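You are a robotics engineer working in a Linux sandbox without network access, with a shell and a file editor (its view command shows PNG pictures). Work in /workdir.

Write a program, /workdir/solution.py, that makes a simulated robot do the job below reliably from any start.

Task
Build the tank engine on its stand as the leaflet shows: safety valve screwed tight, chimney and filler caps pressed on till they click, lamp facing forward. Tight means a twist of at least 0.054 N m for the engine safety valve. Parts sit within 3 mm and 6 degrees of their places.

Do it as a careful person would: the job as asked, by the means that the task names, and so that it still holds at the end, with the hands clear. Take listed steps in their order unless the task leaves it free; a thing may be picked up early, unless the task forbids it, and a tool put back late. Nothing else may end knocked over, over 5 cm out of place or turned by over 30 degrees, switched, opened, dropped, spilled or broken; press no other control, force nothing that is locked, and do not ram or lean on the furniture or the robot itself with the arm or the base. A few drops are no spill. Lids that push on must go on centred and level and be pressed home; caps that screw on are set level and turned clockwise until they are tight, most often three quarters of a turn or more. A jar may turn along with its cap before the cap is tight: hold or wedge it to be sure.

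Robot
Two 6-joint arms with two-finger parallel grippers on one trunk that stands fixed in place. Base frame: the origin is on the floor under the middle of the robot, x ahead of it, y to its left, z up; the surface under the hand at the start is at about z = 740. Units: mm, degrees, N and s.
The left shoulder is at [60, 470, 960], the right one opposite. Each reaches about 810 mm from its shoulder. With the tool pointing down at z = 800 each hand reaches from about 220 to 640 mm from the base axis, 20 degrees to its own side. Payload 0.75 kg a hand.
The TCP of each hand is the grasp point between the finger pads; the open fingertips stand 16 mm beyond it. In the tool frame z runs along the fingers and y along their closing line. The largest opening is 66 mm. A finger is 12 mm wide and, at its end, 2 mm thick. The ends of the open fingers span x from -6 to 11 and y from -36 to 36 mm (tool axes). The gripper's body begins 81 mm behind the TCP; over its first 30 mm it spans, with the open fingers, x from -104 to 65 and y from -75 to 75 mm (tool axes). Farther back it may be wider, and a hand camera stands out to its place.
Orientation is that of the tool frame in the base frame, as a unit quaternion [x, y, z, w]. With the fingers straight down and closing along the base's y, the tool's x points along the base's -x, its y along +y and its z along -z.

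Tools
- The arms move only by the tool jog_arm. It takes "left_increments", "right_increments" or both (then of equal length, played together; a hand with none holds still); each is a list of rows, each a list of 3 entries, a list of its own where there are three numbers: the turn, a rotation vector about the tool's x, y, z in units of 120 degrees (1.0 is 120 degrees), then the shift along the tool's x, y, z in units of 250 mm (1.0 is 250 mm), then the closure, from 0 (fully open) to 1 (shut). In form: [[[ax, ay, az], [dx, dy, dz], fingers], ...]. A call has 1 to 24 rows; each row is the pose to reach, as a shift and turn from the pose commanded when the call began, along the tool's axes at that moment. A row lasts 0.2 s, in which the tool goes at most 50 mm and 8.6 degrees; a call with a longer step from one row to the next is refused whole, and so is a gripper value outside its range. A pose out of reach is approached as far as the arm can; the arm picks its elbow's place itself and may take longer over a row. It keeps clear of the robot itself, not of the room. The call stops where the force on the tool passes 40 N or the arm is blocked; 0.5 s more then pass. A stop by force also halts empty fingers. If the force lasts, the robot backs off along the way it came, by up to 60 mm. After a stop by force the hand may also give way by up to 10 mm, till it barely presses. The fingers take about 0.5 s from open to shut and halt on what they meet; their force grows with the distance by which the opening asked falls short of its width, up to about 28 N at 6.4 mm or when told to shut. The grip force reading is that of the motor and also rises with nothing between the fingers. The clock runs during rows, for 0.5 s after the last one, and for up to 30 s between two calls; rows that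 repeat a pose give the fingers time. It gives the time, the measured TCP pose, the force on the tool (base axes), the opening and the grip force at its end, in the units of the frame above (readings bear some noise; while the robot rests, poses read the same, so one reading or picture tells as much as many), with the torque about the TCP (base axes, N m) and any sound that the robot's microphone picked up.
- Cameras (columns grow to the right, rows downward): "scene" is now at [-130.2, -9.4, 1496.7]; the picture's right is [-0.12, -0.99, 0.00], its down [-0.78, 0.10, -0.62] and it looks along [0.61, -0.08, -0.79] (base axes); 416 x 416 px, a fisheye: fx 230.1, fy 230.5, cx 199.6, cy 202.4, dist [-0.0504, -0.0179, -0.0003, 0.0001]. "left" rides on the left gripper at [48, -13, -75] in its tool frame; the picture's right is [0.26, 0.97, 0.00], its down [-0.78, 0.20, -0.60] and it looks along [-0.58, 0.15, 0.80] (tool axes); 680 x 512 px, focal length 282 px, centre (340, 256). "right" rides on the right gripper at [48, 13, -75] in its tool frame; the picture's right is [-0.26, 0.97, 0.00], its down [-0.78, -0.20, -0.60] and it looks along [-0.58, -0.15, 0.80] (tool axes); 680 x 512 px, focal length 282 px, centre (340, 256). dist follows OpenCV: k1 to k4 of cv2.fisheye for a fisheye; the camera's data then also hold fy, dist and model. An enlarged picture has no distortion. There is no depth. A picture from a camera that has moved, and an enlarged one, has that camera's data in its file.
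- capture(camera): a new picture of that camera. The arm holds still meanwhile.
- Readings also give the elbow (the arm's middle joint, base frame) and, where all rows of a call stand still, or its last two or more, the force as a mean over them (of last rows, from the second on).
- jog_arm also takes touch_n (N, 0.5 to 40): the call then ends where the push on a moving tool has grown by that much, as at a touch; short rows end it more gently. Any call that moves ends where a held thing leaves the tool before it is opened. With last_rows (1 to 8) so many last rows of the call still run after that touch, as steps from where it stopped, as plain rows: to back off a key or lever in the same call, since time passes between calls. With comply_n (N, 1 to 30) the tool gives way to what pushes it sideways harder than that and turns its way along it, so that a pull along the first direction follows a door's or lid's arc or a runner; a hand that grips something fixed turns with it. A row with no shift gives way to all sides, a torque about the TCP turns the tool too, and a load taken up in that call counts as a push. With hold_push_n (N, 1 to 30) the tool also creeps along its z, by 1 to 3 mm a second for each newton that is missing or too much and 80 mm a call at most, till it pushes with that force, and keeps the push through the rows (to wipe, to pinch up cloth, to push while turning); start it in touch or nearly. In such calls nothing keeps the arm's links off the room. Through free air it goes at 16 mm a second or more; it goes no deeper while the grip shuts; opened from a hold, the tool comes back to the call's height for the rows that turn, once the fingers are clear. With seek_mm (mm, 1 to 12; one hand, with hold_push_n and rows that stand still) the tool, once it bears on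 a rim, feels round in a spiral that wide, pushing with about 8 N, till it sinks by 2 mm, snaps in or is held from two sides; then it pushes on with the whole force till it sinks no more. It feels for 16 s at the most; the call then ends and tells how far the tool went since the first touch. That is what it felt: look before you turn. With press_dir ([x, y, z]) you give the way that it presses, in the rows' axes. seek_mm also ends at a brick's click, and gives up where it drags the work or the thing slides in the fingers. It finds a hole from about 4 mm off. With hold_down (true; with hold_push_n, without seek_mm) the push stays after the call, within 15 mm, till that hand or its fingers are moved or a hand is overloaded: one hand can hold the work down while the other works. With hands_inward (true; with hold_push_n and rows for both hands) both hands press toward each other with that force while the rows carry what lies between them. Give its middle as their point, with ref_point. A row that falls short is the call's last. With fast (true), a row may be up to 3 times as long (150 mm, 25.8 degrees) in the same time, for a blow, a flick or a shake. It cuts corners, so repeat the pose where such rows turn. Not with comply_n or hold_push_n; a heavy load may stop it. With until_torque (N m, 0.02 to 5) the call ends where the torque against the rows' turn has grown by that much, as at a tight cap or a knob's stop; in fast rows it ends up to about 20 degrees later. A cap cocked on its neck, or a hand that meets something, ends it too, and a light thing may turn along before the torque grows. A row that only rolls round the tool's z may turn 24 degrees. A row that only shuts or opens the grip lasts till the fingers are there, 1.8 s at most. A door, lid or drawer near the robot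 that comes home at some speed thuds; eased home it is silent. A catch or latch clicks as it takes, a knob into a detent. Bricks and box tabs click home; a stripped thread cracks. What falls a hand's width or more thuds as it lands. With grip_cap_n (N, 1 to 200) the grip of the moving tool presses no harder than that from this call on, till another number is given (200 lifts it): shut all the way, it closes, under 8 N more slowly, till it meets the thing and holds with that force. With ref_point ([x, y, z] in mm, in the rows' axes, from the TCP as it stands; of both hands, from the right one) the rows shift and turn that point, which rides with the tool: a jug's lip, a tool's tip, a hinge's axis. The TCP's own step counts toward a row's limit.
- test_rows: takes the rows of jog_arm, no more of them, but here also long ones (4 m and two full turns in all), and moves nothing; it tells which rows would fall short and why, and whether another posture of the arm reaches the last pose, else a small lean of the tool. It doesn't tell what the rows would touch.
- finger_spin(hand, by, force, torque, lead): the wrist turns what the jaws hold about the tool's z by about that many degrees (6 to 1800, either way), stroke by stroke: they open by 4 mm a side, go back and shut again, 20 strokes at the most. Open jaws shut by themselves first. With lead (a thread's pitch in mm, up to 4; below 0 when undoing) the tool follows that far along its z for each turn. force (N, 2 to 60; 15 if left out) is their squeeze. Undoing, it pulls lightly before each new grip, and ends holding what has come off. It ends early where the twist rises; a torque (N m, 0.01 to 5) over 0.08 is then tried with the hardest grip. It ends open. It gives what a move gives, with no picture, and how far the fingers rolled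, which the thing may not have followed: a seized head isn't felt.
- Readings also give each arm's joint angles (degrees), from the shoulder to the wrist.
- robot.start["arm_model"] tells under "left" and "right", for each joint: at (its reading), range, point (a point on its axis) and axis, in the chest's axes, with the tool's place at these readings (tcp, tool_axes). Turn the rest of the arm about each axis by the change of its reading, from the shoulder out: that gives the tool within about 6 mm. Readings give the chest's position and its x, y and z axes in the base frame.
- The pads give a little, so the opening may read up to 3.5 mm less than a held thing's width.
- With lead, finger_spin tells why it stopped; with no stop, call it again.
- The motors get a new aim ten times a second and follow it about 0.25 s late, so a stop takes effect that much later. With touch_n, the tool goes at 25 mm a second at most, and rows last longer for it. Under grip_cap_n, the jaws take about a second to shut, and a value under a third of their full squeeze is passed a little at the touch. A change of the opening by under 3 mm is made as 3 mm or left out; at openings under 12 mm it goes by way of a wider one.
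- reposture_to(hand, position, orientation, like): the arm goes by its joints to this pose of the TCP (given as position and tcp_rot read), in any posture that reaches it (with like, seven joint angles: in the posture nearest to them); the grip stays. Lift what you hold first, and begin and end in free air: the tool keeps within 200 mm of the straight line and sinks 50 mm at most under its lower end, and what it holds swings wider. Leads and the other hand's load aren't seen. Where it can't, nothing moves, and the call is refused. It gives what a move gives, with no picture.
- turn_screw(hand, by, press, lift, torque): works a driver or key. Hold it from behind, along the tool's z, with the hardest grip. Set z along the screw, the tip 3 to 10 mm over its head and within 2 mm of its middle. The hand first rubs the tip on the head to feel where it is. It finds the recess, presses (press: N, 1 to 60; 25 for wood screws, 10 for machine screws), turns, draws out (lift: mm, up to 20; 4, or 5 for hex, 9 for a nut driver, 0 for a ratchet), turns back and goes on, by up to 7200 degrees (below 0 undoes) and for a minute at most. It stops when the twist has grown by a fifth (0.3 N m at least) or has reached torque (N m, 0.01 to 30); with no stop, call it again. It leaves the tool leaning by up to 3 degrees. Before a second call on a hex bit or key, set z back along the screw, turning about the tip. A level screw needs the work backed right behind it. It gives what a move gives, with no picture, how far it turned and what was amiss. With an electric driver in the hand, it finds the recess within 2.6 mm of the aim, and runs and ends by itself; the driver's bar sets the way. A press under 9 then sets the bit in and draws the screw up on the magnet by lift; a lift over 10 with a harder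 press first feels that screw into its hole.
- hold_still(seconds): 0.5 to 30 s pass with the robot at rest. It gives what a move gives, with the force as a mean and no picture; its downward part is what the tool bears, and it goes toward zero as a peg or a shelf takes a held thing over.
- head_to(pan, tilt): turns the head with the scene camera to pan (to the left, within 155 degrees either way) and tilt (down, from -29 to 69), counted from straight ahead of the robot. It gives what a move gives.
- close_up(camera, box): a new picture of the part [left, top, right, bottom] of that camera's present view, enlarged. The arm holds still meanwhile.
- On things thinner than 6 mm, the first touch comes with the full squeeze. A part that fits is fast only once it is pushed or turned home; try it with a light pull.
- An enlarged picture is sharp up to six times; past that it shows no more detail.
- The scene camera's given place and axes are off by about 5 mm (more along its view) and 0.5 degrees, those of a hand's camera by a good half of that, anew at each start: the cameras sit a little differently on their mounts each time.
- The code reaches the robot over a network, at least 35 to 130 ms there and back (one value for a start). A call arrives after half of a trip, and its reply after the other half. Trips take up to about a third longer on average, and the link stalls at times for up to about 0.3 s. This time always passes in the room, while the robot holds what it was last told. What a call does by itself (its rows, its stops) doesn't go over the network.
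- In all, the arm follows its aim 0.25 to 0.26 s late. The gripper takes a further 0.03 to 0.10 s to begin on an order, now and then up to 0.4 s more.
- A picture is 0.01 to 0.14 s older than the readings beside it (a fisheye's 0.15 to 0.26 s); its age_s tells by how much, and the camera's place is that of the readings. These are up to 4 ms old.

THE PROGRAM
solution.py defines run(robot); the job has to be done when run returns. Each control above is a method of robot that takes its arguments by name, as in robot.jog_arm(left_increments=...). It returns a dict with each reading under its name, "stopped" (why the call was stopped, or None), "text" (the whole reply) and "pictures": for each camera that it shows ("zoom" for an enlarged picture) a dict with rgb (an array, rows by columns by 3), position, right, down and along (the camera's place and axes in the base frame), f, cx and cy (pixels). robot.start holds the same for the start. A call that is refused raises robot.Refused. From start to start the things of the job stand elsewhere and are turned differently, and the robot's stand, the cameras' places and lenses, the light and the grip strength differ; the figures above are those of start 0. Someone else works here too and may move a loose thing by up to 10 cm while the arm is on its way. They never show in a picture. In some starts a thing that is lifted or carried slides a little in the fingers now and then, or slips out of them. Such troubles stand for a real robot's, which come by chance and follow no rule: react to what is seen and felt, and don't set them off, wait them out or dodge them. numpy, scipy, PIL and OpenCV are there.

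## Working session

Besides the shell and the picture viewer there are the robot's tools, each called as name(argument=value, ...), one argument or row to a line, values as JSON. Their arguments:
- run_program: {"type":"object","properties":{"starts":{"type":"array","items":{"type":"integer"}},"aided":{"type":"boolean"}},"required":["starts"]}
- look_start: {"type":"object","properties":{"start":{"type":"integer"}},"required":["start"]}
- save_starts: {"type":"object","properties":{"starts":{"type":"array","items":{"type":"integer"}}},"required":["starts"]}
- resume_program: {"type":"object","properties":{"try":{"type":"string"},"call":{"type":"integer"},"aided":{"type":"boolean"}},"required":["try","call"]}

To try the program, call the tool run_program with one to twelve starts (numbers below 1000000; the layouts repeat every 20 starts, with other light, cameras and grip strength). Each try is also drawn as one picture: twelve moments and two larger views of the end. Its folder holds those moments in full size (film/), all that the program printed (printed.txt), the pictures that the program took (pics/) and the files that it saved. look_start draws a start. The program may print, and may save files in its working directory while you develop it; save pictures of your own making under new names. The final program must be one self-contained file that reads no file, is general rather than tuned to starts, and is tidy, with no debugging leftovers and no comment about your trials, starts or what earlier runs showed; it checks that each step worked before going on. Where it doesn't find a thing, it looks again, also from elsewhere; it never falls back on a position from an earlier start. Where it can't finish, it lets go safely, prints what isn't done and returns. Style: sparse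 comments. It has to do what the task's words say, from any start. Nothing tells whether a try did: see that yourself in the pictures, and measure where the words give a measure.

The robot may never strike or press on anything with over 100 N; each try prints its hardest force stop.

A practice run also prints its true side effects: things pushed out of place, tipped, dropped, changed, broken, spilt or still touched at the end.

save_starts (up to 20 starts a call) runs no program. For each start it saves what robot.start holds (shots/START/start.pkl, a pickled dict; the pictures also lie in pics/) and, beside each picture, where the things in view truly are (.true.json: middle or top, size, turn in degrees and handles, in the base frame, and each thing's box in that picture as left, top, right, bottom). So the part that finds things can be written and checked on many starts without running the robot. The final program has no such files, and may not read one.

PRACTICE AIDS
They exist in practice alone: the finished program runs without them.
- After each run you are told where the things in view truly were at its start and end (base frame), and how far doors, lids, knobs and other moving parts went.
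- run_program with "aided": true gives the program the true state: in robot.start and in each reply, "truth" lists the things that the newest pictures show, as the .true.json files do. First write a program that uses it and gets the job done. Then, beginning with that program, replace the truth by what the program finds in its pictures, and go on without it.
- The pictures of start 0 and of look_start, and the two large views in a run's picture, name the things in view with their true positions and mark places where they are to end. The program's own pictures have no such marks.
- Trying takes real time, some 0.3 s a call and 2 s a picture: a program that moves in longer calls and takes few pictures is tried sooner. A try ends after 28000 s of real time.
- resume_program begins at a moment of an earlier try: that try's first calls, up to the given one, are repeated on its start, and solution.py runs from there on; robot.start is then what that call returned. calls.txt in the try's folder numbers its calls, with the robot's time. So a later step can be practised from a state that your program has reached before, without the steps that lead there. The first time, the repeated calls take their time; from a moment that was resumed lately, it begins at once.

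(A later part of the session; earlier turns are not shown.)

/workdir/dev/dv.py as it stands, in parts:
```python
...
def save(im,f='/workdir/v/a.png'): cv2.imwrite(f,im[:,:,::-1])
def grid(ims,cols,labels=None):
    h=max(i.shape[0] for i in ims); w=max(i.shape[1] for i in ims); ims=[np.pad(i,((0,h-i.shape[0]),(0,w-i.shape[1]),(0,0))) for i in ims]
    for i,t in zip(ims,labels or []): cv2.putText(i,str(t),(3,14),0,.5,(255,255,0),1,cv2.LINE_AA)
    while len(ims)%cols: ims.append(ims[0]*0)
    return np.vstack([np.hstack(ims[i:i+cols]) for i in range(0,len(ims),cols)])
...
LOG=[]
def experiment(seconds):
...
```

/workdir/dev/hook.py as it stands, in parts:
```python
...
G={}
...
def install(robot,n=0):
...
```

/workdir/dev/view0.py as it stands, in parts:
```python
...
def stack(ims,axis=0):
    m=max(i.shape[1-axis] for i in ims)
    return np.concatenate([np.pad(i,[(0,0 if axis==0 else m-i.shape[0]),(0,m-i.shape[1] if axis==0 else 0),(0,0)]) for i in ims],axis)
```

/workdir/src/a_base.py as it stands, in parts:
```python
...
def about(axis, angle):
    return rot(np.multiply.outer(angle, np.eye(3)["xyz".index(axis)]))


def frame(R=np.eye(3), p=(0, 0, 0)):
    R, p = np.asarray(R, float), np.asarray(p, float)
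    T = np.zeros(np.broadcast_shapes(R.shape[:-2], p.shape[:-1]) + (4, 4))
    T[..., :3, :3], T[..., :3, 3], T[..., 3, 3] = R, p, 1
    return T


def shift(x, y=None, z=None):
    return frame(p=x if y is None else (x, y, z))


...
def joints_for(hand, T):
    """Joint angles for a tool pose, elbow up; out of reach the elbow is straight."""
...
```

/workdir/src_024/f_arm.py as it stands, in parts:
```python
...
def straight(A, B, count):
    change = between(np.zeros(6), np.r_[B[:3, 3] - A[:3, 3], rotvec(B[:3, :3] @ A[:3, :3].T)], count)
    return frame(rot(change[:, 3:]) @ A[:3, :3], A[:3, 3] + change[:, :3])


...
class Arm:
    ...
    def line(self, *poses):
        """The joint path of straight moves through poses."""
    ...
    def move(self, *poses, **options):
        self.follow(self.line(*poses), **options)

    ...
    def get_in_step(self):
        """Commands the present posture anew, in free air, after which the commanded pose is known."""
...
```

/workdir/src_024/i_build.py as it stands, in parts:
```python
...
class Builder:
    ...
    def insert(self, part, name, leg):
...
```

run_program(
  starts=[0,1,2],
)

```text
start 0: the program ran to its end; ended at 137 s after 157 calls; force stops 0; side effects: none; picture: runs/027_start0/film.png
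truly, at the start (base frame, mm): wheelset middle [385.0, 136.0, 771.0], turned -90.0 degrees; wheelset middle [321.0, -2.0, 765.0], turned -65.0 degrees; engine chassis middle [400.0, -178.0, 770.0], turned -94.0 degrees; side tank middle [449.0, 44.0, 767.0], turned 57.0 degrees; side tank middle [485.0, 161.0, 767.0], turned 134.0 degrees; smokebox middle [623.0, -64.0, 784.0], turned 78.0 degrees; engine boiler middle [635.0, 210.0, 779.0], turned 43.0 degrees; gas tank middle [602.0, -607.0, 753.0], turned 178.0 degrees; engine cab middle [585.0, -380.0, 791.0], turned -94.0 degrees; coal bunker middle [429.0, -582.0, 749.0], turned 82.0 degrees; cab roof middle [331.0, -453.0, 761.0], turned 179.0 degrees; steam dome middle [532.0, -557.0, 762.0], turned -95.0 degrees; sand dome middle [368.0, -346.0, 760.0], turned -92.0 degrees; head lamp middle [613.0, -113.0, 761.0], turned 154.0 degrees; footplate toolbox middle [398.0, -414.0, 758.0], turned -180.0 degrees; engine safety valve middle [665.0, 92.0, 748.0], turned -167.0 degrees
truly, at the end (base frame, mm): wheelset middle [385.0, 136.0, 771.0], turned -90.0 degrees; wheelset middle [321.0, -2.0, 765.0], turned -65.0 degrees; engine chassis middle [400.0, -178.0, 770.0], turned -94.0 degrees; side tank middle [449.0, 44.0, 767.0], turned 57.0 degrees; side tank middle [485.0, 161.0, 767.0], turned 134.0 degrees; smokebox middle [623.0, -64.0, 784.0], turned 78.0 degrees; engine boiler middle [635.0, 210.0, 779.0], turned 43.0 degrees; engine cab middle [585.0, -380.0, 791.0], turned -94.0 degrees; coal bunker middle [429.0, -582.0, 749.0], turned 82.0 degrees; cab roof middle [331.0, -453.0, 761.0], turned 179.0 degrees; head lamp middle [613.0, -113.0, 761.0], turned 154.0 degrees; engine safety valve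 middle [665.0, 92.0, 748.0], turned -167.0 degrees; engine chimney middle [654.0, -212.0, 755.0], turned -6.0 degrees; filler cap middle [653.0, -319.0, 746.0], turned -90.0 degrees; erecting stand middle [530.0, -180.0, 766.0], turned -90.0 degrees; tank engine board middle [485.0, -180.0, 750.0], turned -90.0 degrees

start 1: the program ran to its end; ended at 123 s after 157 calls; force stops 0; side effects: none; picture: runs/027_start1/film.png
truly, at the start (base frame, mm): wheelset middle [514.0, 319.0, 765.0], turned 177.0 degrees; wheelset middle [327.0, 317.0, 765.0], turned -139.0 degrees; engine chassis middle [400.0, -78.0, 770.0], turned -94.0 degrees; side tank middle [460.0, 195.0, 767.0], turned -90.0 degrees; side tank middle [387.0, 158.0, 767.0], turned -102.0 degrees; smokebox middle [678.0, 195.0, 775.0], turned 42.0 degrees; engine boiler middle [590.0, 220.0, 782.0], turned -94.0 degrees; gas tank middle [563.0, -382.0, 773.0], turned -79.0 degrees; engine cab middle [774.0, -395.0, 782.0], turned -29.0 degrees; coal bunker middle [373.0, -277.0, 767.0], turned 178.0 degrees; cab roof middle [388.0, -466.0, 760.0], turned 56.0 degrees; steam dome middle [513.0, -330.0, 762.0], turned 101.0 degrees; sand dome middle [477.0, -417.0, 760.0], turned 172.0 degrees; footplate toolbox middle [376.0, -362.0, 758.0], turned -162.0 degrees; engine safety valve middle [654.0, 124.0, 748.0], turned 3.0 degrees; engine chimney middle [626.0, -334.0, 759.0], turned 116.0 degrees
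truly, at the end (base frame, mm): wheelset middle [514.0, 319.0, 765.0], turned 177.0 degrees; wheelset middle [327.0, 317.0, 765.0], turned -139.0 degrees; engine chassis middle [400.0, -78.0, 770.0], turned -94.0 degrees; side tank middle [460.0, 195.0, 767.0], turned -90.0 degrees; side tank middle [387.0, 158.0, 767.0], turned -102.0 degrees; smokebox middle [678.0, 195.0, 775.0], turned 42.0 degrees; engine boiler middle [590.0, 220.0, 782.0], turned -94.0 degrees; gas tank middle [563.0, -382.0, 773.0], turned -79.0 degrees; engine cab middle [774.0, -395.0, 782.0], turned -29.0 degrees; coal bunker middle [373.0, -277.0, 767.0], turned 178.0 degrees; cab roof middle [388.0, -466.0, 760.0], turned 56.0 degrees; head lamp middle [588.0, -247.0, 761.0], turned 178.0 degrees; engine safety valve middle [654.0, 124.0, 748.0], turned 3.0 degrees; engine chimney middle [626.0, -334.0, 759.0], turned 116.0 degrees; filler cap middle [606.0, -297.0, 755.0], turned 80.0 degrees; filler cap middle [609.0, -142.0, 755.0], turned -22.0 degrees

start 2: the program ran to its end; ended at 134 s after 157 calls; force stops 0; side effects: none; picture: runs/027_start2/film.png
truly, at the start (base frame, mm): wheelset middle [397.0, 268.0, 770.0], turned 169.0 degrees; wheelset middle [325.0, 411.0, 765.0], turned -165.0 degrees; engine chassis middle [400.0, 22.0, 770.0], turned -94.0 degrees; side tank middle [516.0, 233.0, 767.0], turned -134.0 degrees; side tank middle [451.0, 408.0, 765.0], turned 21.0 degrees; smokebox middle [608.0, 254.0, 784.0], turned 56.0 degrees; engine boiler middle [623.0, 389.0, 779.0], turned 22.0 degrees; gas tank middle [685.0, -333.0, 753.0], turned -92.0 degrees; engine cab middle [574.0, -173.0, 791.0], turned -79.0 degrees; coal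 bunker middle [386.0, -376.0, 764.0], turned 147.0 degrees; cab roof middle [347.0, -259.0, 761.0], turned 97.0 degrees; steam dome middle [463.0, -375.0, 757.0], turned -23.0 degrees; sand dome middle [528.0, -358.0, 760.0], turned 160.0 degrees; head lamp middle [650.0, -141.0, 752.0], turned 139.0 degrees; footplate toolbox middle [495.0, -306.0, 758.0], turned -167.0 degrees; engine safety valve middle [653.0, 316.0, 748.0], turned 177.0 degrees
truly, at the end (base frame, mm): wheelset middle [397.0, 268.0, 770.0], turned 169.0 degrees; wheelset middle [325.0, 411.0, 765.0], turned -165.0 degrees; engine chassis middle [400.0, 22.0, 770.0], turned -94.0 degrees; side tank middle [516.0, 233.0, 767.0], turned -134.0 degrees; side tank middle [451.0, 408.0, 765.0], turned 21.0 degrees; smokebox middle [608.0, 254.0, 784.0], turned 56.0 degrees; engine boiler middle [623.0, 389.0, 779.0], turned 22.0 degrees; gas tank middle [685.0, -333.0, 753.0], turned -92.0 degrees; engine cab middle [574.0, -173.0, 791.0], turned -79.0 degrees; coal bunker middle [386.0, -376.0, 764.0], turned 147.0 degrees; cab roof middle [347.0, -259.0, 761.0], turned 97.0 degrees; head lamp middle [650.0, -141.0, 752.0], turned 139.0 degrees; footplate toolbox middle [495.0, -306.0, 758.0], turned -167.0 degrees; engine safety valve middle [653.0, 316.0, 748.0], turned 177.0 degrees; engine chimney middle [670.0, -274.0, 750.0], turned -77.0 degrees; filler cap middle [630.0, 166.0, 755.0], turned -164.0 degrees
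```

```bash
cd /workdir; python3 -c "import matplotlib; print(matplotlib.__version__)"; cat > dev/plot.py <<'E'
import numpy as np,cv2
def panel(series,title,w=330,h=190,lim=None):
    im=np.full((h,w,3),255,np.uint8); allv=np.concatenate([s for s,_ in series]); lo,hi=lim or (allv.min()-.05,allv.max()+.05)
    if hi-lo<1: m=(hi+lo)/2; lo,hi=m-.5,m+.5
    for g in np.arange(np.ceil(lo*2)/2,hi,.5 if hi-lo<8 else 5): y=int(h-5-(g-lo)/(hi-lo)*(h-20)); cv2.line(im,(0,y),(w,y),(225,225,225),1)
    for s,c in series:
        p=np.stack([np.linspace(5,w-5,len(s)),h-5-(s-lo)/(hi-lo)*(h-20)],1).astype(np.int32); cv2.polylines(im,[p],False,c,1,cv2.LINE_AA)
        for x in p: cv2.circle(im,tuple(map(int,x)),1,c,-1)
    cv2.putText(im,title,(3,12),0,.42,(0,0,0),1,cv2.LINE_AA); cv2.rectangle(im,(0,0),(w-1,h-1),(0,0,0)); return im
E
cd dev; python3 - <<'E'
from dv import *
from plot import *
ims=[]
for s in (0,1,2):
    L=pickle.load(open(f'../runs/027_start{s}/log.pkl','rb'))
    for tag in dict.fromkeys(l[0] for l in L):
        c=np.array([l[1] for l in L if l[0]==tag]); q=np.array([l[2] for l in L if l[0]==tag])
        for j in range(6): ims.append(panel([(c[:,j]-c[0,j],(0,0,255)),(q[:,j]-q[0,j],(255,0,0))],f'{tag}: q{j+1}',250,150))
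save(grid(ims,6))
E
```

```text
Traceback (most recent call last):
  File "<string>", line 1, in <module>
    import matplotlib; print(matplotlib.__version__)
    ^^^^^^^^^^^^^^^^^
ModuleNotFoundError: No module named 'matplotlib'
```

View /workdir/v/a.png

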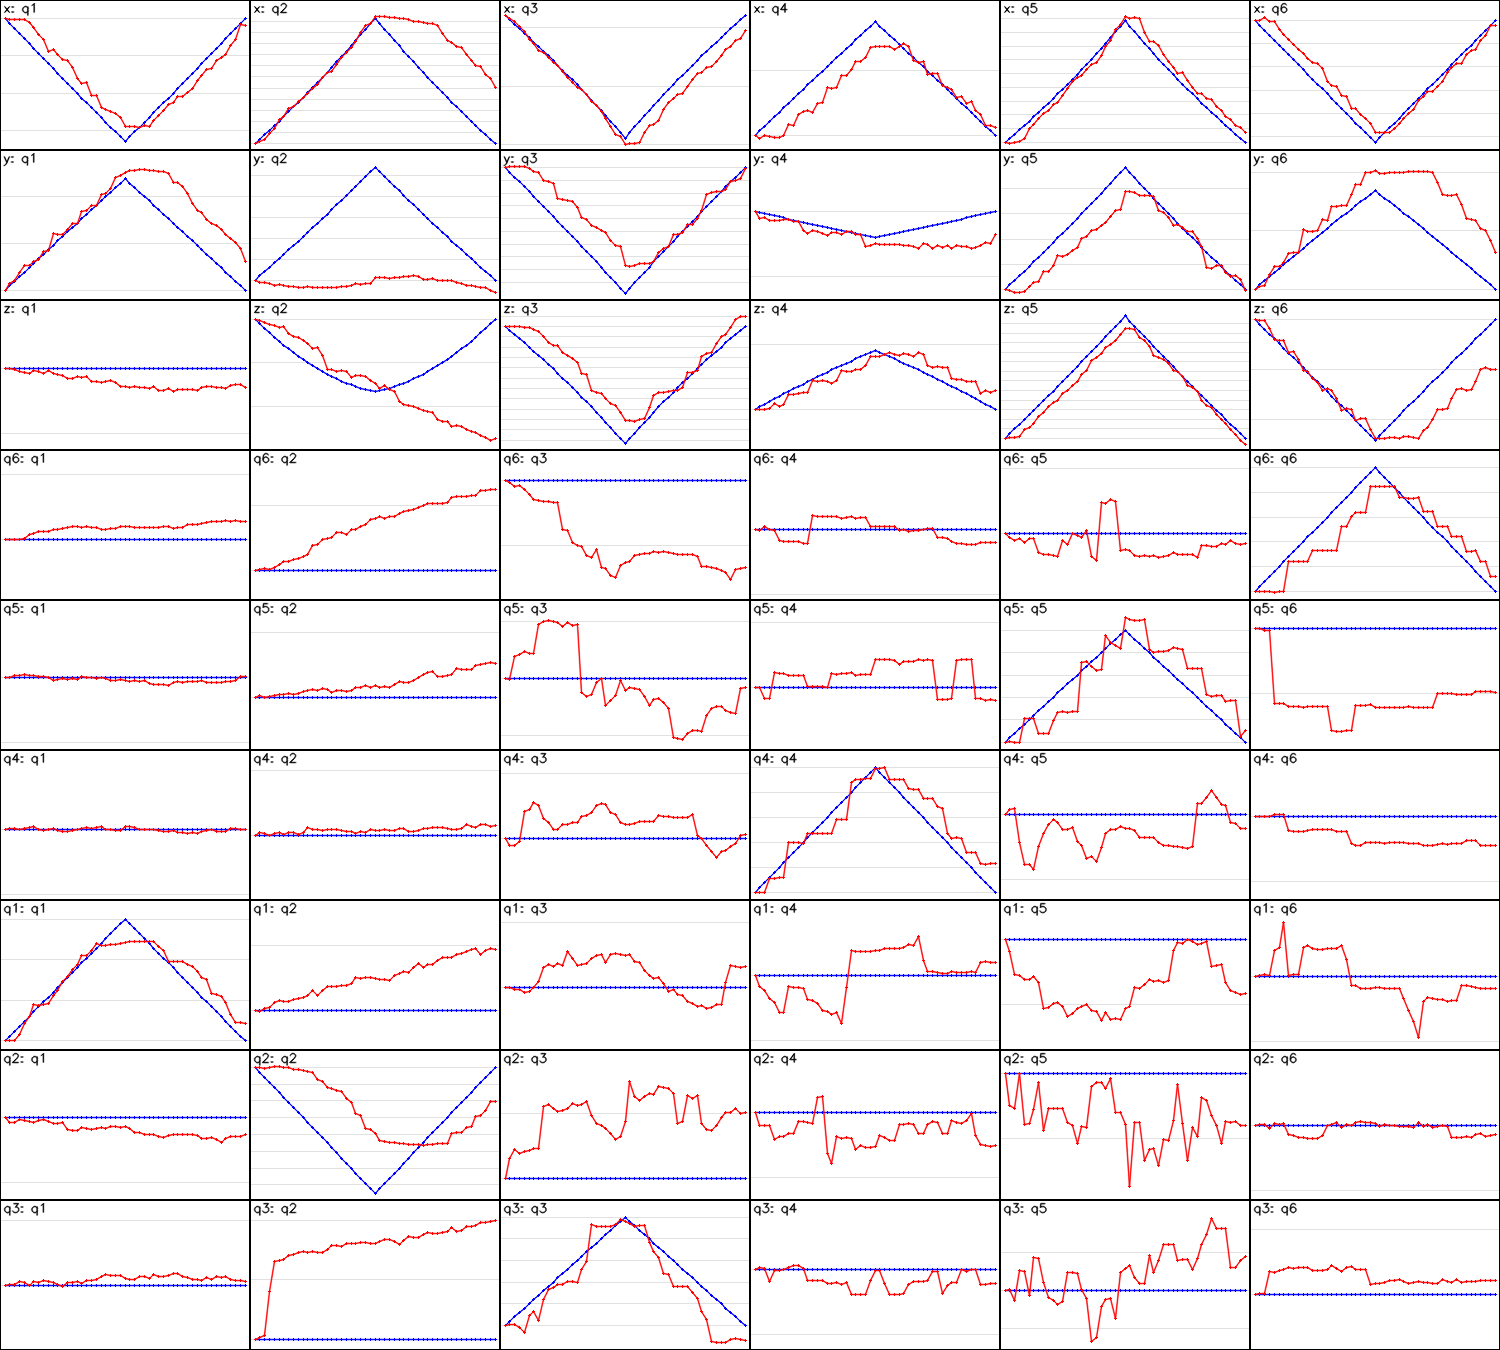

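```bash
cd /workdir/dev; python3 - <<'E'
from dv import *
np.set_printoptions(precision=3)
L=pickle.load(open('../runs/027_start1/log.pkl','rb'))
for tag in ('q6','q4'):
    prev=None
    for l in [l for l in L if l[0]==tag][:51 if tag=='q6' else 26]:
        r=Rotation.from_matrix(l[3][:3,:3]); m=Rotation.from_matrix(l[4][:3,:3])
        d=np.zeros(6) if prev is None else l[2]-prev[2]
        print(tag,l[3][:3,3].round(1),r.as_quat().round(4)*100,r.as_euler('xyz',degrees=True).round(2),'|',m.as_euler('xyz',degrees=True).round(2),(100*d).round().astype(int) if np.abs(d).max()>.08 else '')
        prev=l
E
```

```text
q6 [ 540.  -106.8  916.3] [-19.56  96.53   0.26  17.28] [-176.19   19.55 -156.44] | [-175.96   18.28 -156.65] 
q6 [ 540.  -106.8  916.3] [-19.47  96.55   0.27  17.28] [-176.22   19.56 -156.54] | [-175.97   18.32 -156.65] 
q6 [ 540.  -106.8  916.3] [-19.39  96.57   0.29  17.28] [-176.26   19.56 -156.65] | [-176.01   18.35 -156.66] 
q6 [ 540.  -106.8  916.3] [-19.31  96.58   0.3   17.28] [-176.3    19.57 -156.75] | [-175.99   18.35 -156.66] 
q6 [ 540.  -106.8  916.3] [-19.22  96.6    0.32  17.28] [-176.33   19.58 -156.86] | [-175.98   18.39 -156.62] 
q6 [ 540.  -106.8  916.3] [-19.14  96.62   0.33  17.28] [-176.37   19.58 -156.97] | [-175.91   18.4  -156.57] 
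q6 [ 540.  -106.8  916.3] [-19.05  96.63   0.35  17.28] [-176.4    19.59 -157.07] | [-175.91   18.42 -156.57] 
q6 [ 540.  -106.8  916.3] [-18.97  96.65   0.36  17.28] [-176.44   19.6  -157.18] | [-176.14   18.57 -157.18] [  2   0  -1  -1 -11  60]
q6 [ 540.  -106.8  916.3] [-18.88  96.67   0.38  17.28] [-176.47   19.6  -157.28] | [-176.15   18.58 -157.17] 
q6 [ 540.  -106.8  916.3] [-18.8   96.68   0.39  17.28] [-176.51   19.61 -157.39] | [-176.15   18.57 -157.17] 
q6 [ 540.  -106.8  916.3] [-18.72  96.7    0.41  17.28] [-176.54   19.61 -157.49] | [-176.13   18.57 -157.15] 
q6 [ 540.  -106.8  916.3] [-18.63  96.72   0.42  17.28] [-176.58   19.62 -157.6 ] | [-176.13   18.57 -157.15] 
q6 [ 540.  -106.8  916.3] [-18.55  96.73   0.44  17.28] [-176.61   19.63 -157.71] | [-176.42   18.54 -157.49] [  1   7 -20  22  12  22]
q6 [ 540.  -106.8  916.3] [-18.46  96.75   0.45  17.28] [-176.65   19.63 -157.81] | [-176.42   18.57 -157.49] 
q6 [ 540.  -106.8  916.3] [-18.38  96.77   0.47  17.28] [-176.69   19.64 -157.92] | [-176.41   18.54 -157.49] [ 1  4 -9  0  9  0]
q6 [ 540.  -106.8  916.3] [-18.29  96.78   0.48  17.28] [-176.72   19.64 -158.02] | [-176.42   18.56 -157.49] 
q6 [ 540.  -106.8  916.3] [-18.21  96.8    0.5   17.28] [-176.76   19.65 -158.13] | [-176.42   18.58 -157.49] 
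q6 [ 540.  -106.8  916.3] [-18.12  96.81   0.51  17.27] [-176.79   19.65 -158.24] | [-176.42   18.56 -157.49] 
q6 [ 540.  -106.8  916.3] [-18.04  96.83   0.53  17.27] [-176.83   19.66 -158.34] | [-176.64   18.79 -158.  ] [ -1   0  -1  -2 -20  49]
q6 [ 540.  -106.8  916.3] [-17.96  96.84   0.54  17.27] [-176.86   19.67 -158.45] | [-176.64   18.78 -158.  ] 
q6 [ 540.  -106.8  916.3] [-17.87  96.86   0.56  17.27] [-176.9    19.67 -158.55] | [-176.59   18.46 -158.26] [ -1   4 -14   1  45  20]
q6 [ 540.  -106.8  916.3] [-17.79  96.88   0.57  17.27] [-176.94   19.68 -158.66] | [-176.61   18.49 -158.34] 
q6 [ 540.  -106.8  916.3] [-17.7   96.89   0.59  17.27] [-176.97   19.68 -158.77] | [-176.61   18.48 -158.34] 
q6 [ 540.  -106.8  916.3] [-17.62  96.91   0.6   17.27] [-177.01   19.69 -158.87] | [-176.62   18.51 -158.34] 
q6 [ 540.  -106.8  916.3] [-17.53  96.92   0.62  17.27] [-177.04   19.69 -158.98] | [-176.83   18.78 -158.82] [  2   4  10  -6 -38  54]
q6 [ 540.  -106.8  916.3] [-17.45  96.94   0.63  17.27] [-177.08   19.7  -159.09] | [-176.82   18.74 -158.82] 
q6 [ 540.  -106.8  916.3] [-17.53  96.92   0.62  17.27] [-177.04   19.69 -158.98] | [-176.81   18.73 -158.82] 
q6 [ 540.  -106.8  916.3] [-17.62  96.91   0.6   17.27] [-177.01   19.69 -158.87] | [-176.81   18.73 -158.82] 
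q6 [ 540.  -106.8  916.3] [-17.7   96.89   0.59  17.27] [-176.97   19.68 -158.77] | [-176.81   18.72 -158.81] 
q6 [ 540.  -106.8  916.3] [-17.79  96.88   0.57  17.27] [-176.94   19.68 -158.66] | [-176.8    18.7  -158.81] 
q6 [ 540.  -106.8  916.3] [-17.87  96.86   0.56  17.27] [-176.9    19.67 -158.55] | [-176.69   18.68 -158.55] [  0   2   0  -3  -1 -23]
q6 [ 540.  -106.8  916.3] [-17.96  96.84   0.54  17.27] [-176.86   19.67 -158.45] | [-176.68   18.66 -158.55] 
q6 [ 540.  -106.8  916.3] [-18.04  96.83   0.53  17.27] [-176.83   19.66 -158.34] | [-176.67   18.67 -158.52] 
q6 [ 540.  -106.8  916.3] [-18.12  96.81   0.51  17.27] [-176.79   19.65 -158.24] | [-176.66   18.65 -158.51] 
q6 [ 540.  -106.8  916.3] [-18.21  96.8    0.5   17.28] [-176.76   19.65 -158.13] | [-176.67   18.63 -158.54] 
q6 [ 540.  -106.8  916.3] [-18.29  96.78   0.48  17.28] [-176.72   19.64 -158.02] | [-176.57   18.59 -158.25] [ -1   1  -1   1   2 -29]
q6 [ 540.  -106.8  916.3] [-18.38  96.77   0.47  17.28] [-176.69   19.64 -157.92] | [-176.58   18.59 -158.25] 
q6 [ 540.  -106.8  916.3] [-18.46  96.75   0.45  17.28] [-176.65   19.63 -157.81] | [-176.58   18.59 -158.25] 
q6 [ 540.  -106.8  916.3] [-18.55  96.73   0.44  17.28] [-176.61   19.63 -157.71] | [-176.41   18.59 -157.88] [  2   0   1  -7   0 -30]
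q6 [ 540.  -106.8  916.3] [-18.63  96.72   0.42  17.28] [-176.58   19.62 -157.6 ] | [-176.41   18.59 -157.88] 
q6 [ 540.  -106.8  916.3] [-18.72  96.7    0.41  17.28] [-176.54   19.61 -157.49] | [-176.41   18.62 -157.88] 
q6 [ 540.  -106.8  916.3] [-18.8   96.68   0.39  17.28] [-176.51   19.61 -157.39] | [-176.3    18.57 -157.65] [  1   4  -8  -2   9 -21]
q6 [ 540.  -106.8  916.3] [-18.88  96.67   0.38  17.28] [-176.47   19.6  -157.28] | [-176.28   18.57 -157.63] 
q6 [ 540.  -106.8  916.3] [-18.97  96.65   0.36  17.28] [-176.44   19.6  -157.18] | [-176.29   18.58 -157.63] 
q6 [ 540.  -106.8  916.3] [-19.05  96.63   0.35  17.28] [-176.4    19.59 -157.07] | [-176.18   18.56 -157.32] [  0   0   0  -1   0 -29]
q6 [ 540.  -106.8  916.3] [-19.14  96.62   0.33  17.28] [-176.37   19.58 -156.97] | [-176.18   18.56 -157.32] 
q6 [ 540.  -106.8  916.3] [-19.22  96.6    0.32  17.28] [-176.33   19.58 -156.86] | [-176.19   18.57 -157.32] 
q6 [ 540.  -106.8  916.3] [-19.31  96.58   0.3   17.28] [-176.3    19.57 -156.75] | [-176.12   18.54 -157.12] [ -1   4  -6   1   3 -21]
q6 [ 540.  -106.8  916.3] [-19.39  96.57   0.29  17.28] [-176.26   19.56 -156.65] | [-176.11   18.49 -157.11] 
q6 [ 540.  -106.8  916.3] [-19.47  96.55   0.27  17.28] [-176.22   19.56 -156.54] | [-176.01   18.47 -156.78] [  0   1   0   0  -1 -31]
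q6 [ 540.  -106.8  916.3] [-19.56  96.53   0.26  17.28] [-176.19   19.55 -156.44] | [-176.     18.45 -156.78] 
q4 [ 540.  -106.8  916.3] [-19.56  96.53   0.26  17.28] [-176.19   19.55 -156.44] | [-175.63   18.03 -156.23] 
q4 [ 539.8 -106.5  916.2] [-19.54  96.55   0.33  17.24] [-176.29   19.52 -156.48] | [-175.62   18.02 -156.23] 
q4 [ 539.6 -106.3  916.2] [-19.51  96.56   0.4   17.2 ] [-176.39   19.49 -156.53] | [-175.62   18.02 -156.23] 
q4 [ 539.4 -106.1  916.1] [-19.49  96.57   0.47  17.16] [-176.49   19.47 -156.58] | [-175.97   18.18 -156.35] [ -1  -2   3  27 -26   1]
q4 [ 539.2 -105.8  916.1] [-19.47  96.58   0.55  17.12] [-176.59   19.44 -156.62] | [-175.98   18.1  -156.33] [  1   2  23   2 -18   1]
q4 [ 539.  -105.6  916. ] [-19.44  96.59   0.62  17.08] [-176.69   19.41 -156.67] | [-175.97   18.08 -156.32] 
q4 [ 538.7 -105.4  916. ] [-19.42  96.6    0.69  17.04] [-176.79   19.38 -156.72] | [-175.97   18.08 -156.31] 
q4 [ 538.5 -105.1  915.9] [-19.4   96.61   0.77  16.99] [-176.89   19.35 -156.77] | [-176.58   17.7  -156.55] [ -2   2  -2  71  18 -13]
q4 [ 538.3 -104.9  915.8] [-19.37  96.63   0.84  16.95] [-176.99   19.32 -156.81] | [-176.58   17.71 -156.56] [  0   0 -10   0  10   0]
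q4 [ 538.1 -104.7  915.8] [-19.35  96.64   0.91  16.91] [-177.09   19.29 -156.86] | [-176.57   17.69 -156.56] 
q4 [ 537.9 -104.4  915.7] [-19.33  96.65   0.98  16.87] [-177.19   19.26 -156.91] | [-176.54   17.69 -156.55] 
q4 [ 537.7 -104.2  915.7] [-19.3   96.66   1.06  16.83] [-177.29   19.23 -156.95] | [-176.75   17.62 -156.67] [-2  3  0 21 -2  1]
q4 [ 537.5 -104.   915.7] [-19.28  96.67   1.13  16.79] [-177.39   19.21 -157.  ] | [-176.76   17.64 -156.67] 
q4 [ 537.3 -103.7  915.6] [-19.26  96.68   1.2   16.75] [-177.5    19.18 -157.05] | [-176.76   17.64 -156.67] 
q4 [ 537.1 -103.5  915.6] [-19.24  96.69   1.27  16.71] [-177.6    19.15 -157.09] | [-176.76   17.63 -156.66] 
q4 [ 536.9 -103.3  915.5] [-19.21  96.7    1.35  16.67] [-177.7    19.12 -157.14] | [-176.78   17.72 -156.65] [  1   1   0  -1 -10   0]
q4 [ 536.7 -103.   915.5] [-19.19  96.71   1.42  16.63] [-177.8    19.09 -157.18] | [-176.79   17.71 -156.65] 
q4 [ 536.5 -102.8  915.4] [-19.17  96.72   1.49  16.58] [-177.9    19.06 -157.23] | [-177.09   17.71 -156.74] [  1   0   1  28 -10  -2]
q4 [ 536.3 -102.6  915.4] [-19.14  96.73   1.56  16.54] [-178.     19.03 -157.28] | [-177.08   17.68 -156.74] 
q4 [ 536.1 -102.3  915.3] [-19.12  96.74   1.64  16.5 ] [-178.1    19.   -157.32] | [-177.08   17.67 -156.74] 
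q4 [ 535.9 -102.1  915.3] [-19.1   96.75   1.71  16.46] [-178.2    18.97 -157.37] | [-177.74   17.34 -156.98] [ 1  0  2 74 11 -9]
q4 [ 535.7 -101.9  915.2] [-19.07  96.76   1.78  16.42] [-178.3    18.94 -157.42] | [-177.77   17.24 -157.02] [-3 -1 -1  6 11 -2]
q4 [ 535.5 -101.6  915.2] [-19.05  96.78   1.86  16.38] [-178.4    18.91 -157.46] | [-177.77   17.25 -157.02] 
q4 [ 535.2 -101.4  915.2] [-19.03  96.79   1.93  16.34] [-178.5    18.88 -157.51] | [-177.79   17.28 -157.06] 
q4 [ 535.  -101.2  915.1] [-19.   96.8   2.   16.3] [-178.59   18.85 -157.55] | [-177.8    17.29 -157.06] 
q4 [ 534.8 -100.9  915.1] [-18.98  96.81   2.07  16.26] [-178.69   18.82 -157.6 ] | [-178.02   17.27 -157.13] [ 3 -1 -1 21 -2  0]
```

```bash
cd /workdir/dev; python3 - <<'E'
from dv import *
np.set_printoptions(precision=2)
L=pickle.load(open('../runs/027_start0/log.pkl','rb'))
for tag in 'xy':
    X=[l for l in L if l[0]==tag]; R=X[0][3][:3,:3]
    for a,b in list(zip(X,X[1:]))[6:25]: print(tag,(b[4]-a[4])[:3,3],'tool',R.T@(b[4]-a[4])[:3,3],(100*(b[2]-a[2])).round().astype(int),(100*(b[1]-a[1])).round().astype(int))
L=pickle.load(open('../runs/027_start2/log.pkl','rb'))
X=[l for l in L if l[0]=='q1']
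for a,b in list(zip(X,X[1:]))[:25]: print('q1',(b[4]-a[4])[:3,3],(b[3]-a[3])[:3,3],(100*(b[2]-a[2])).round().astype(int))
E
```

```text
x [ 1.5  0.3 -0.5] tool [-1.24 -0.26  0.99] [ -9  38 -61   8  20 -11] [ -7  21 -39   4  16 -11]
x [ 0.6 -0.5  0.6] tool [-0.53 -0.72 -0.4 ] [ -7   6 -22  -1  20 -10] [ -7  21 -39   4  16 -11]
x [ 1.5 -0.6 -0.3] tool [-0.97 -1.1   0.74] [-16  23 -37   9  12 -12] [ -7  22 -40   4  17 -11]
x [0.6 0.8 0.6] tool [-1.02  0.47 -0.3 ] [  2  20 -48   2  23  -8] [ -7  22 -40   4  17 -10]
x [ 0.9  -0.21 -0.5 ] tool [-0.53 -0.5   0.75] [ -7  18 -25   1   6 -10] [ -7  22 -40   4  17 -10]
x [ 1.11 -0.19  0.5 ] tool [-1.05 -0.62 -0.12] [ -7  19 -45  -2  24 -10] [ -7  22 -41   3  17 -10]
x [0.79 0.69 0.9 ] tool [-1.24  0.29 -0.53] [ -1  21 -54   7  26  -2] [ -7  22 -41   3  18 -10]
x [ 1.11 -0.39 -0.7 ] tool [-0.58 -0.74  1.  ] [ -9  30 -44   1  24 -10] [ -7  23 -42   3  18 -10]
x [ 1.49 -0.31  0.2 ] tool [-1.24 -0.87  0.28] [-14  22 -45  12  15 -28] [ -7  23 -42   3  18 -10]
x [ 0.5 -0.6  0. ] tool [-0.2  -0.74  0.12] [-7  5 -9 -1  8 -9] [ -7  23 -43   3  18 -10]
x [ 0.7  0.6 -0.4] tool [-0.7   0.31  0.65] [  1  30 -49   0  21  -1] [ -7  23 -43   3  19 -10]
x [ 1.7 -0.6 -0.4] tool [-1.11 -1.17  0.9 ] [-17  32 -53  10  21 -21] [ -6  24 -44   3  19 -11]
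x [ 0.79  0.69 -0.2 ] tool [-0.88  0.35  0.5 ] [  1  25 -41   0   8   0] [ -6  24 -44   3  19 -11]
x [ 1.6 -0.8  0.4] tool [-1.22 -1.37  0.1 ] [-16  21 -47   5  23 -28] [ -6  24 -45   3  19 -11]
x [0.91 0.41 0.7 ] tool [-1.17 -0.01 -0.33] [ -4  25 -60   6  31   0] [ -6  24 -45   3  20 -11]
x [ 1.19  0.49 -0.6 ] tool [-1.01  0.04  0.99] [ -3  41 -66   0  25 -12] [ -6  25 -46   3  20 -11]
x [0.82 0.41 0.5 ] tool [-1.03  0.04 -0.17] [ -2  31 -69   3  40 -10] [ -6  25 -47   3  20 -11]
x [ 0.39 -0.1   0.1 ] tool [-0.33 -0.25  0.03] [ -5  11 -24   7  15 -10] [ -6  25 -47   3  21 -11]
x [ 1.6 -0.5  0.2] tool [-1.26 -1.08  0.31] [-12  32 -63   1  31 -19] [ -6  26 -48   3  21 -11]
y [0.  0.2 0.4] tool [-0.21  0.16 -0.37] [ 2 -2 -4  0  2  8] [  5  10 -19  -1   9   3]
y [-0.   1.1  1.8] tool [-1.01  0.9  -1.61] [  9  -1 -31  -1  20   1] [  5  11 -19  -1   9   3]
y [0.1 0.2 0.5] tool [-0.32  0.11 -0.42] [ 1 -3 -3  0 -1  0] [  5  11 -19  -1   9   3]
y [-1.09  1.2   0.3 ] tool [ 0.39  1.5  -0.56] [18  0 -6 -7 13 20] [  5  11 -19  -1  10   3]
y [1.5 1.  3.2] tool [-2.74  0.16 -2.44] [ -1   2 -59  -2  20  -2] [  5  11 -20  -1  10   3]
y [0.1 0.2 0.3] tool [-0.26  0.13 -0.24] [ 0 -1 -3  2 -2  0] [  5  11 -20  -1  10   3]
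y [-0.31  0.5   0.3 ] tool [-0.02  0.56 -0.35] [ 6  0 -6 -1  5  1] [  5  11 -20  -1  10   3]
y [-0.39  0.41  0.3 ] tool [ 0.08  0.51 -0.38] [ 6 -1 -3 -2  7  9] [  5  11 -20  -1  10   3]
y [0.59 0.49 1.3 ] tool [-1.13  0.15 -0.99] [  0   1 -24  -1   7  -1] [  5  11 -20  -1  10   3]
y [0.  1.7 2.3] tool [-1.41  1.42 -2.04] [ 12   0 -41   3  18  12] [  5  11 -20  -1  10   3]
y [0.01 0.21 0.3 ] tool [-0.19  0.17 -0.26] [ 2  0 -6  0  3  0] [  5  11 -20  -1  10   3]
y [0.1  0.7  1.19] tool [-0.75  0.54 -1.04] [  5   1 -23  -1  13   0] [  5  11 -20  -1  10   3]
y [0.1 0.2 0.3] tool [-0.27  0.13 -0.23] [ 0  1 -7  2  2  0] [  5  11 -20  -1  10   3]
y [-0.6   1.09  0.4 ] tool [-0.02  1.21 -0.5 ] [ 12   2 -12   0   8  10] [  5  11 -21  -1  10   3]
y [0.1 0.1 0.2] tool [-0.19  0.04 -0.15] [  1   3 -10  -2   7   8] [  5  11 -21  -1  10   3]
y [0.3 1.  1.9] tool [-1.27  0.69 -1.61] [  5  -1 -31   0  12   0] [  5  11 -21  -1  10   3]
y [-0.3   1.01  1.  ] tool [-0.46  0.98 -0.97] [ 12   1 -18  -9  10  10] [  5  11 -21  -1  10   3]
y [0.  0.2 0.2] tool [-0.15  0.17 -0.17] [ 1  1 -6  1  3  0] [  5  11 -21  -1  10   3]
y [0.99 1.39 2.8 ] tool [-2.32  0.73 -2.2 ] [  4  14 -74   1  35   1] [  5  11 -21  -1  10   3]
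q1 [0.4 0.  0.2] [-0.38  0.5   0.  ] [ 0 -1  0 -9 -9  1]
q1 [ 0.51  0.4  -0.  ] [-0.38  0.5   0.  ] [  0   3  -1  -2 -18   0]
q1 [-0.3  0.5  0. ] [-0.38  0.5   0.  ] [ 7  1  0 -7 -1  0]
q1 [-0.71  1.2  -0.2 ] [-0.38  0.5  -0.  ] [14  4 -2 -3 -3 19]
q1 [-0.4  0.5 -0.2] [-0.38  0.5   0.  ] [ 8  2  1 -7  0  3]
q1 [-1.09  1.1  -0.1 ] [-0.38  0.5   0.  ] [15 -1  3  0  3 19]
q1 [-0.41  0.39 -0.4 ] [-0.38  0.5   0.  ] [ -1   0   5  20  -5 -40]
q1 [ 0.1  0.2 -0.6] [-0.38  0.5   0.  ] [  1   1  11  -1 -20   1]
q1 [-0.2  0.1 -0.2] [-0.38  0.5   0.  ] [2 1 2 1 1 0]
q1 [-0.59  0.7  -0.01] [-0.38  0.5   0.  ] [ 9  1 -1 -1  3 20]
q1 [-0.3  0.2 -0.3] [-0.38  0.5   0.  ] [ 6  2  2 -8  1  2]
q1 [-0.61  1.   -0.3 ] [-0.38  0.5  -0.  ] [11  4 -1 -1 -3 -2]
q1 [-0.5   0.41 -0.2 ] [-0.38  0.5   0.  ] [ 6 -4 11 -2 -8 -1]
q1 [-0.39  0.7   0.  ] [-0.39  0.5   0.  ] [ 9  3 -5 -6  3  0]
q1 [-0.31  0.49 -0.1 ] [-0.39  0.5   0.  ] [ 6  4 -5 -1  4  1]
q1 [-0.7  0.8 -0. ] [-0.39  0.5   0.  ] [11  0  1 -2  2  0]
q1 [-0.1 -0.  -0.1] [-0.39  0.5   0.  ] [0 0 1 1 1 0]
q1 [-0.21  0.29 -0.2 ] [-0.39  0.5  -0.  ] [ 6  0  4 -9 -5  2]
q1 [-1.2  1.3 -0.3] [-0.39  0.5   0.  ] [  9   0   2  28   0 -10]
q1 [-0.3  0.6 -0.3] [-0.39  0.5   0.  ] [ -2   2   1  28  -7 -21]
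q1 [-0.  -0.  -0.1] [-0.39  0.5   0.  ] [ 0  4 -6  0  6  0]
q1 [-0.09  0.01 -0.3 ] [-0.39  0.5   0.  ] [ 1  0  6 -1 -5 -2]
q1 [-0.1  0.  -0.1] [-0.39  0.5   0.  ] [1 0 1 0 1 0]
q1 [-0.   0.1  0. ] [-0.39  0.5   0.  ] [ 1  1 -1  0 -1  0]
q1 [-0.3 -0.   0.1] [-0.39  0.49  0.  ] [ 2 -1 -1  1  9  0]
```

```bash
cd /workdir; cat > solution.py <<'E'
import sys; sys.path.insert(0,'/workdir/dev')
from hook import *
@experiment(900)
def run(robot):
    B=G['B']=Builder(install(robot)); S=B.scene; n=int(os.getcwd().split('start')[-1])
    for arm in S.arms: arm.get_in_step()
    a=S.arms[1]; S.arms[0].move(shift(-40,380,0)@S.arms[0].tool.T)
    T=frame(about('z',45*(n==1))@DOWN,(500,-470,930))
    a.jog(straight(a.command,shift(0,-30,0)@T,12)); a.jog(T[None]); 
    def go(tag,X,rows=1):
        a.jog(np.array([X]*rows)); LOG.append((tag,joints_for('right',X),a.q.copy(),X,a.reply['right_position'],a.reply['right_tcp_rot'],a.reply['right_joint angles']))
    for st,m in ((.2,35),(3.3,12),(11.3,6)) if n<2 else ((.1,30),(1.3,12),(5.3,8)):
        for i in list(range(m))+list(range(m,-1,-1)): go(st,shift(0,st*i,0)@T if n<2 else T@frame(about('z',st*i)))
E
```

```text
(no output)
```

run_program(
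  starts=[0,1,2],
  aided=true,
)

```text
start 0: the program ran to its end; ended at 101 s after 114 calls; force stops 0; side effects: none; picture: runs/028_start0/film.png
truly, at the start (base frame, mm): wheelset middle [385.0, 136.0, 771.0], turned -90.0 degrees; wheelset middle [321.0, -2.0, 765.0], turned -65.0 degrees; engine chassis middle [400.0, -178.0, 770.0], turned -94.0 degrees; side tank middle [449.0, 44.0, 767.0], turned 57.0 degrees; side tank middle [485.0, 161.0, 767.0], turned 134.0 degrees; smokebox middle [623.0, -64.0, 784.0], turned 78.0 degrees; engine boiler middle [635.0, 210.0, 779.0], turned 43.0 degrees; gas tank middle [602.0, -607.0, 753.0], turned 178.0 degrees; engine cab middle [585.0, -380.0, 791.0], turned -94.0 degrees; coal bunker middle [429.0, -582.0, 749.0], turned 82.0 degrees; cab roof middle [331.0, -453.0, 761.0], turned 179.0 degrees; steam dome middle [532.0, -557.0, 762.0], turned -95.0 degrees; sand dome middle [368.0, -346.0, 760.0], turned -92.0 degrees; head lamp middle [613.0, -113.0, 761.0], turned 154.0 degrees; footplate toolbox middle [398.0, -414.0, 758.0], turned -180.0 degrees; engine safety valve middle [665.0, 92.0, 748.0], turned -167.0 degrees
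truly, at the end (base frame, mm): wheelset middle [385.0, 136.0, 771.0], turned -90.0 degrees; wheelset middle [321.0, -2.0, 765.0], turned -65.0 degrees; engine chassis middle [400.0, -178.0, 770.0], turned -94.0 degrees; side tank middle [449.0, 44.0, 767.0], turned 57.0 degrees; side tank middle [485.0, 161.0, 767.0], turned 134.0 degrees; smokebox middle [623.0, -64.0, 784.0], turned 78.0 degrees; engine boiler middle [635.0, 210.0, 779.0], turned 43.0 degrees; gas tank middle [602.0, -607.0, 753.0], turned 178.0 degrees; engine cab middle [585.0, -380.0, 791.0], turned -94.0 degrees; coal bunker middle [429.0, -582.0, 749.0], turned 82.0 degrees; cab roof middle [331.0, -453.0, 761.0], turned 179.0 degrees; steam dome middle [532.0, -557.0, 762.0], turned -95.0 degrees; head lamp middle [613.0, -113.0, 761.0], turned 154.0 degrees; engine safety valve middle [665.0, 92.0, 748.0], turned -167.0 degrees; engine chimney middle [654.0, -212.0, 755.0], turned -6.0 degrees; filler cap middle [686.0, -423.0, 746.0], turned -151.0 degrees

start 1: the program ran to its end; ended at 90 s after 114 calls; force stops 0; side effects: none; picture: runs/028_start1/film.png
truly, at the start (base frame, mm): wheelset middle [514.0, 319.0, 765.0], turned 177.0 degrees; wheelset middle [327.0, 317.0, 765.0], turned -139.0 degrees; engine chassis middle [400.0, -78.0, 770.0], turned -94.0 degrees; side tank middle [460.0, 195.0, 767.0], turned -90.0 degrees; side tank middle [387.0, 158.0, 767.0], turned -102.0 degrees; smokebox middle [678.0, 195.0, 775.0], turned 42.0 degrees; engine boiler middle [590.0, 220.0, 782.0], turned -94.0 degrees; gas tank middle [563.0, -382.0, 773.0], turned -79.0 degrees; engine cab middle [774.0, -395.0, 782.0], turned -29.0 degrees; coal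 bunker middle [373.0, -277.0, 767.0], turned 178.0 degrees; cab roof middle [388.0, -466.0, 760.0], turned 56.0 degrees; steam dome middle [513.0, -330.0, 762.0], turned 101.0 degrees; sand dome middle [477.0, -417.0, 760.0], turned 172.0 degrees; footplate toolbox middle [376.0, -362.0, 758.0], turned -162.0 degrees; engine safety valve middle [654.0, 124.0, 748.0], turned 3.0 degrees; engine chimney middle [626.0, -334.0, 759.0], turned 116.0 degrees
truly, at the end (base frame, mm): wheelset middle [514.0, 319.0, 765.0], turned 177.0 degrees; wheelset middle [327.0, 317.0, 765.0], turned -139.0 degrees; engine chassis middle [400.0, -78.0, 770.0], turned -94.0 degrees; side tank middle [460.0, 195.0, 767.0], turned -90.0 degrees; side tank middle [387.0, 158.0, 767.0], turned -102.0 degrees; smokebox middle [678.0, 195.0, 775.0], turned 42.0 degrees; engine boiler middle [590.0, 220.0, 782.0], turned -94.0 degrees; gas tank middle [563.0, -382.0, 773.0], turned -79.0 degrees; engine cab middle [774.0, -395.0, 782.0], turned -29.0 degrees; coal bunker middle [373.0, -277.0, 767.0], turned 178.0 degrees; cab roof middle [388.0, -466.0, 760.0], turned 56.0 degrees; steam dome middle [513.0, -330.0, 762.0], turned 101.0 degrees; sand dome middle [477.0, -417.0, 760.0], turned 172.0 degrees; head lamp middle [588.0, -247.0, 761.0], turned 178.0 degrees; footplate toolbox middle [376.0, -362.0, 758.0], turned -162.0 degrees; engine safety valve middle [654.0, 124.0, 748.0], turned 3.0 degrees

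start 2: the program ran to its end; ended at 93 s after 108 calls; force stops 0; side effects: none; picture: runs/028_start2/film.png
truly, at the start (base frame, mm): wheelset middle [397.0, 268.0, 770.0], turned 169.0 degrees; wheelset middle [325.0, 411.0, 765.0], turned -165.0 degrees; engine chassis middle [400.0, 22.0, 770.0], turned -94.0 degrees; side tank middle [516.0, 233.0, 767.0], turned -134.0 degrees; side tank middle [451.0, 408.0, 765.0], turned 21.0 degrees; smokebox middle [608.0, 254.0, 784.0], turned 56.0 degrees; engine boiler middle [623.0, 389.0, 779.0], turned 22.0 degrees; gas tank middle [685.0, -333.0, 753.0], turned -92.0 degrees; engine cab middle [574.0, -173.0, 791.0], turned -79.0 degrees; coal bunker middle [386.0, -376.0, 764.0], turned 147.0 degrees; cab roof middle [347.0, -259.0, 761.0], turned 97.0 degrees; steam dome middle [463.0, -375.0, 757.0], turned -23.0 degrees; sand dome middle [528.0, -358.0, 760.0], turned 160.0 degrees; head lamp middle [650.0, -141.0, 752.0], turned 139.0 degrees; footplate toolbox middle [495.0, -306.0, 758.0], turned -167.0 degrees; engine safety valve middle [653.0, 316.0, 748.0], turned 177.0 degrees
truly, at the end (base frame, mm): wheelset middle [397.0, 268.0, 770.0], turned 169.0 degrees; wheelset middle [325.0, 411.0, 765.0], turned -165.0 degrees; engine chassis middle [400.0, 22.0, 770.0], turned -94.0 degrees; side tank middle [516.0, 233.0, 767.0], turned -134.0 degrees; side tank middle [451.0, 408.0, 765.0], turned 21.0 degrees; smokebox middle [608.0, 254.0, 784.0], turned 56.0 degrees; engine boiler middle [623.0, 389.0, 779.0], turned 22.0 degrees; engine cab middle [574.0, -173.0, 791.0], turned -79.0 degrees; coal bunker middle [386.0, -376.0, 764.0], turned 147.0 degrees;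 cab roof middle [347.0, -259.0, 761.0], turned 97.0 degrees; steam dome middle [463.0, -375.0, 757.0], turned -23.0 degrees; sand dome middle [528.0, -358.0, 760.0], turned 160.0 degrees; footplate toolbox middle [495.0, -306.0, 758.0], turned -167.0 degrees; engine safety valve middle [653.0, 316.0, 748.0], turned 177.0 degrees; filler cap middle [630.0, 166.0, 755.0], turned -164.0 degrees; filler cap middle [567.0, -255.0, 755.0], turned -76.0 degrees
```

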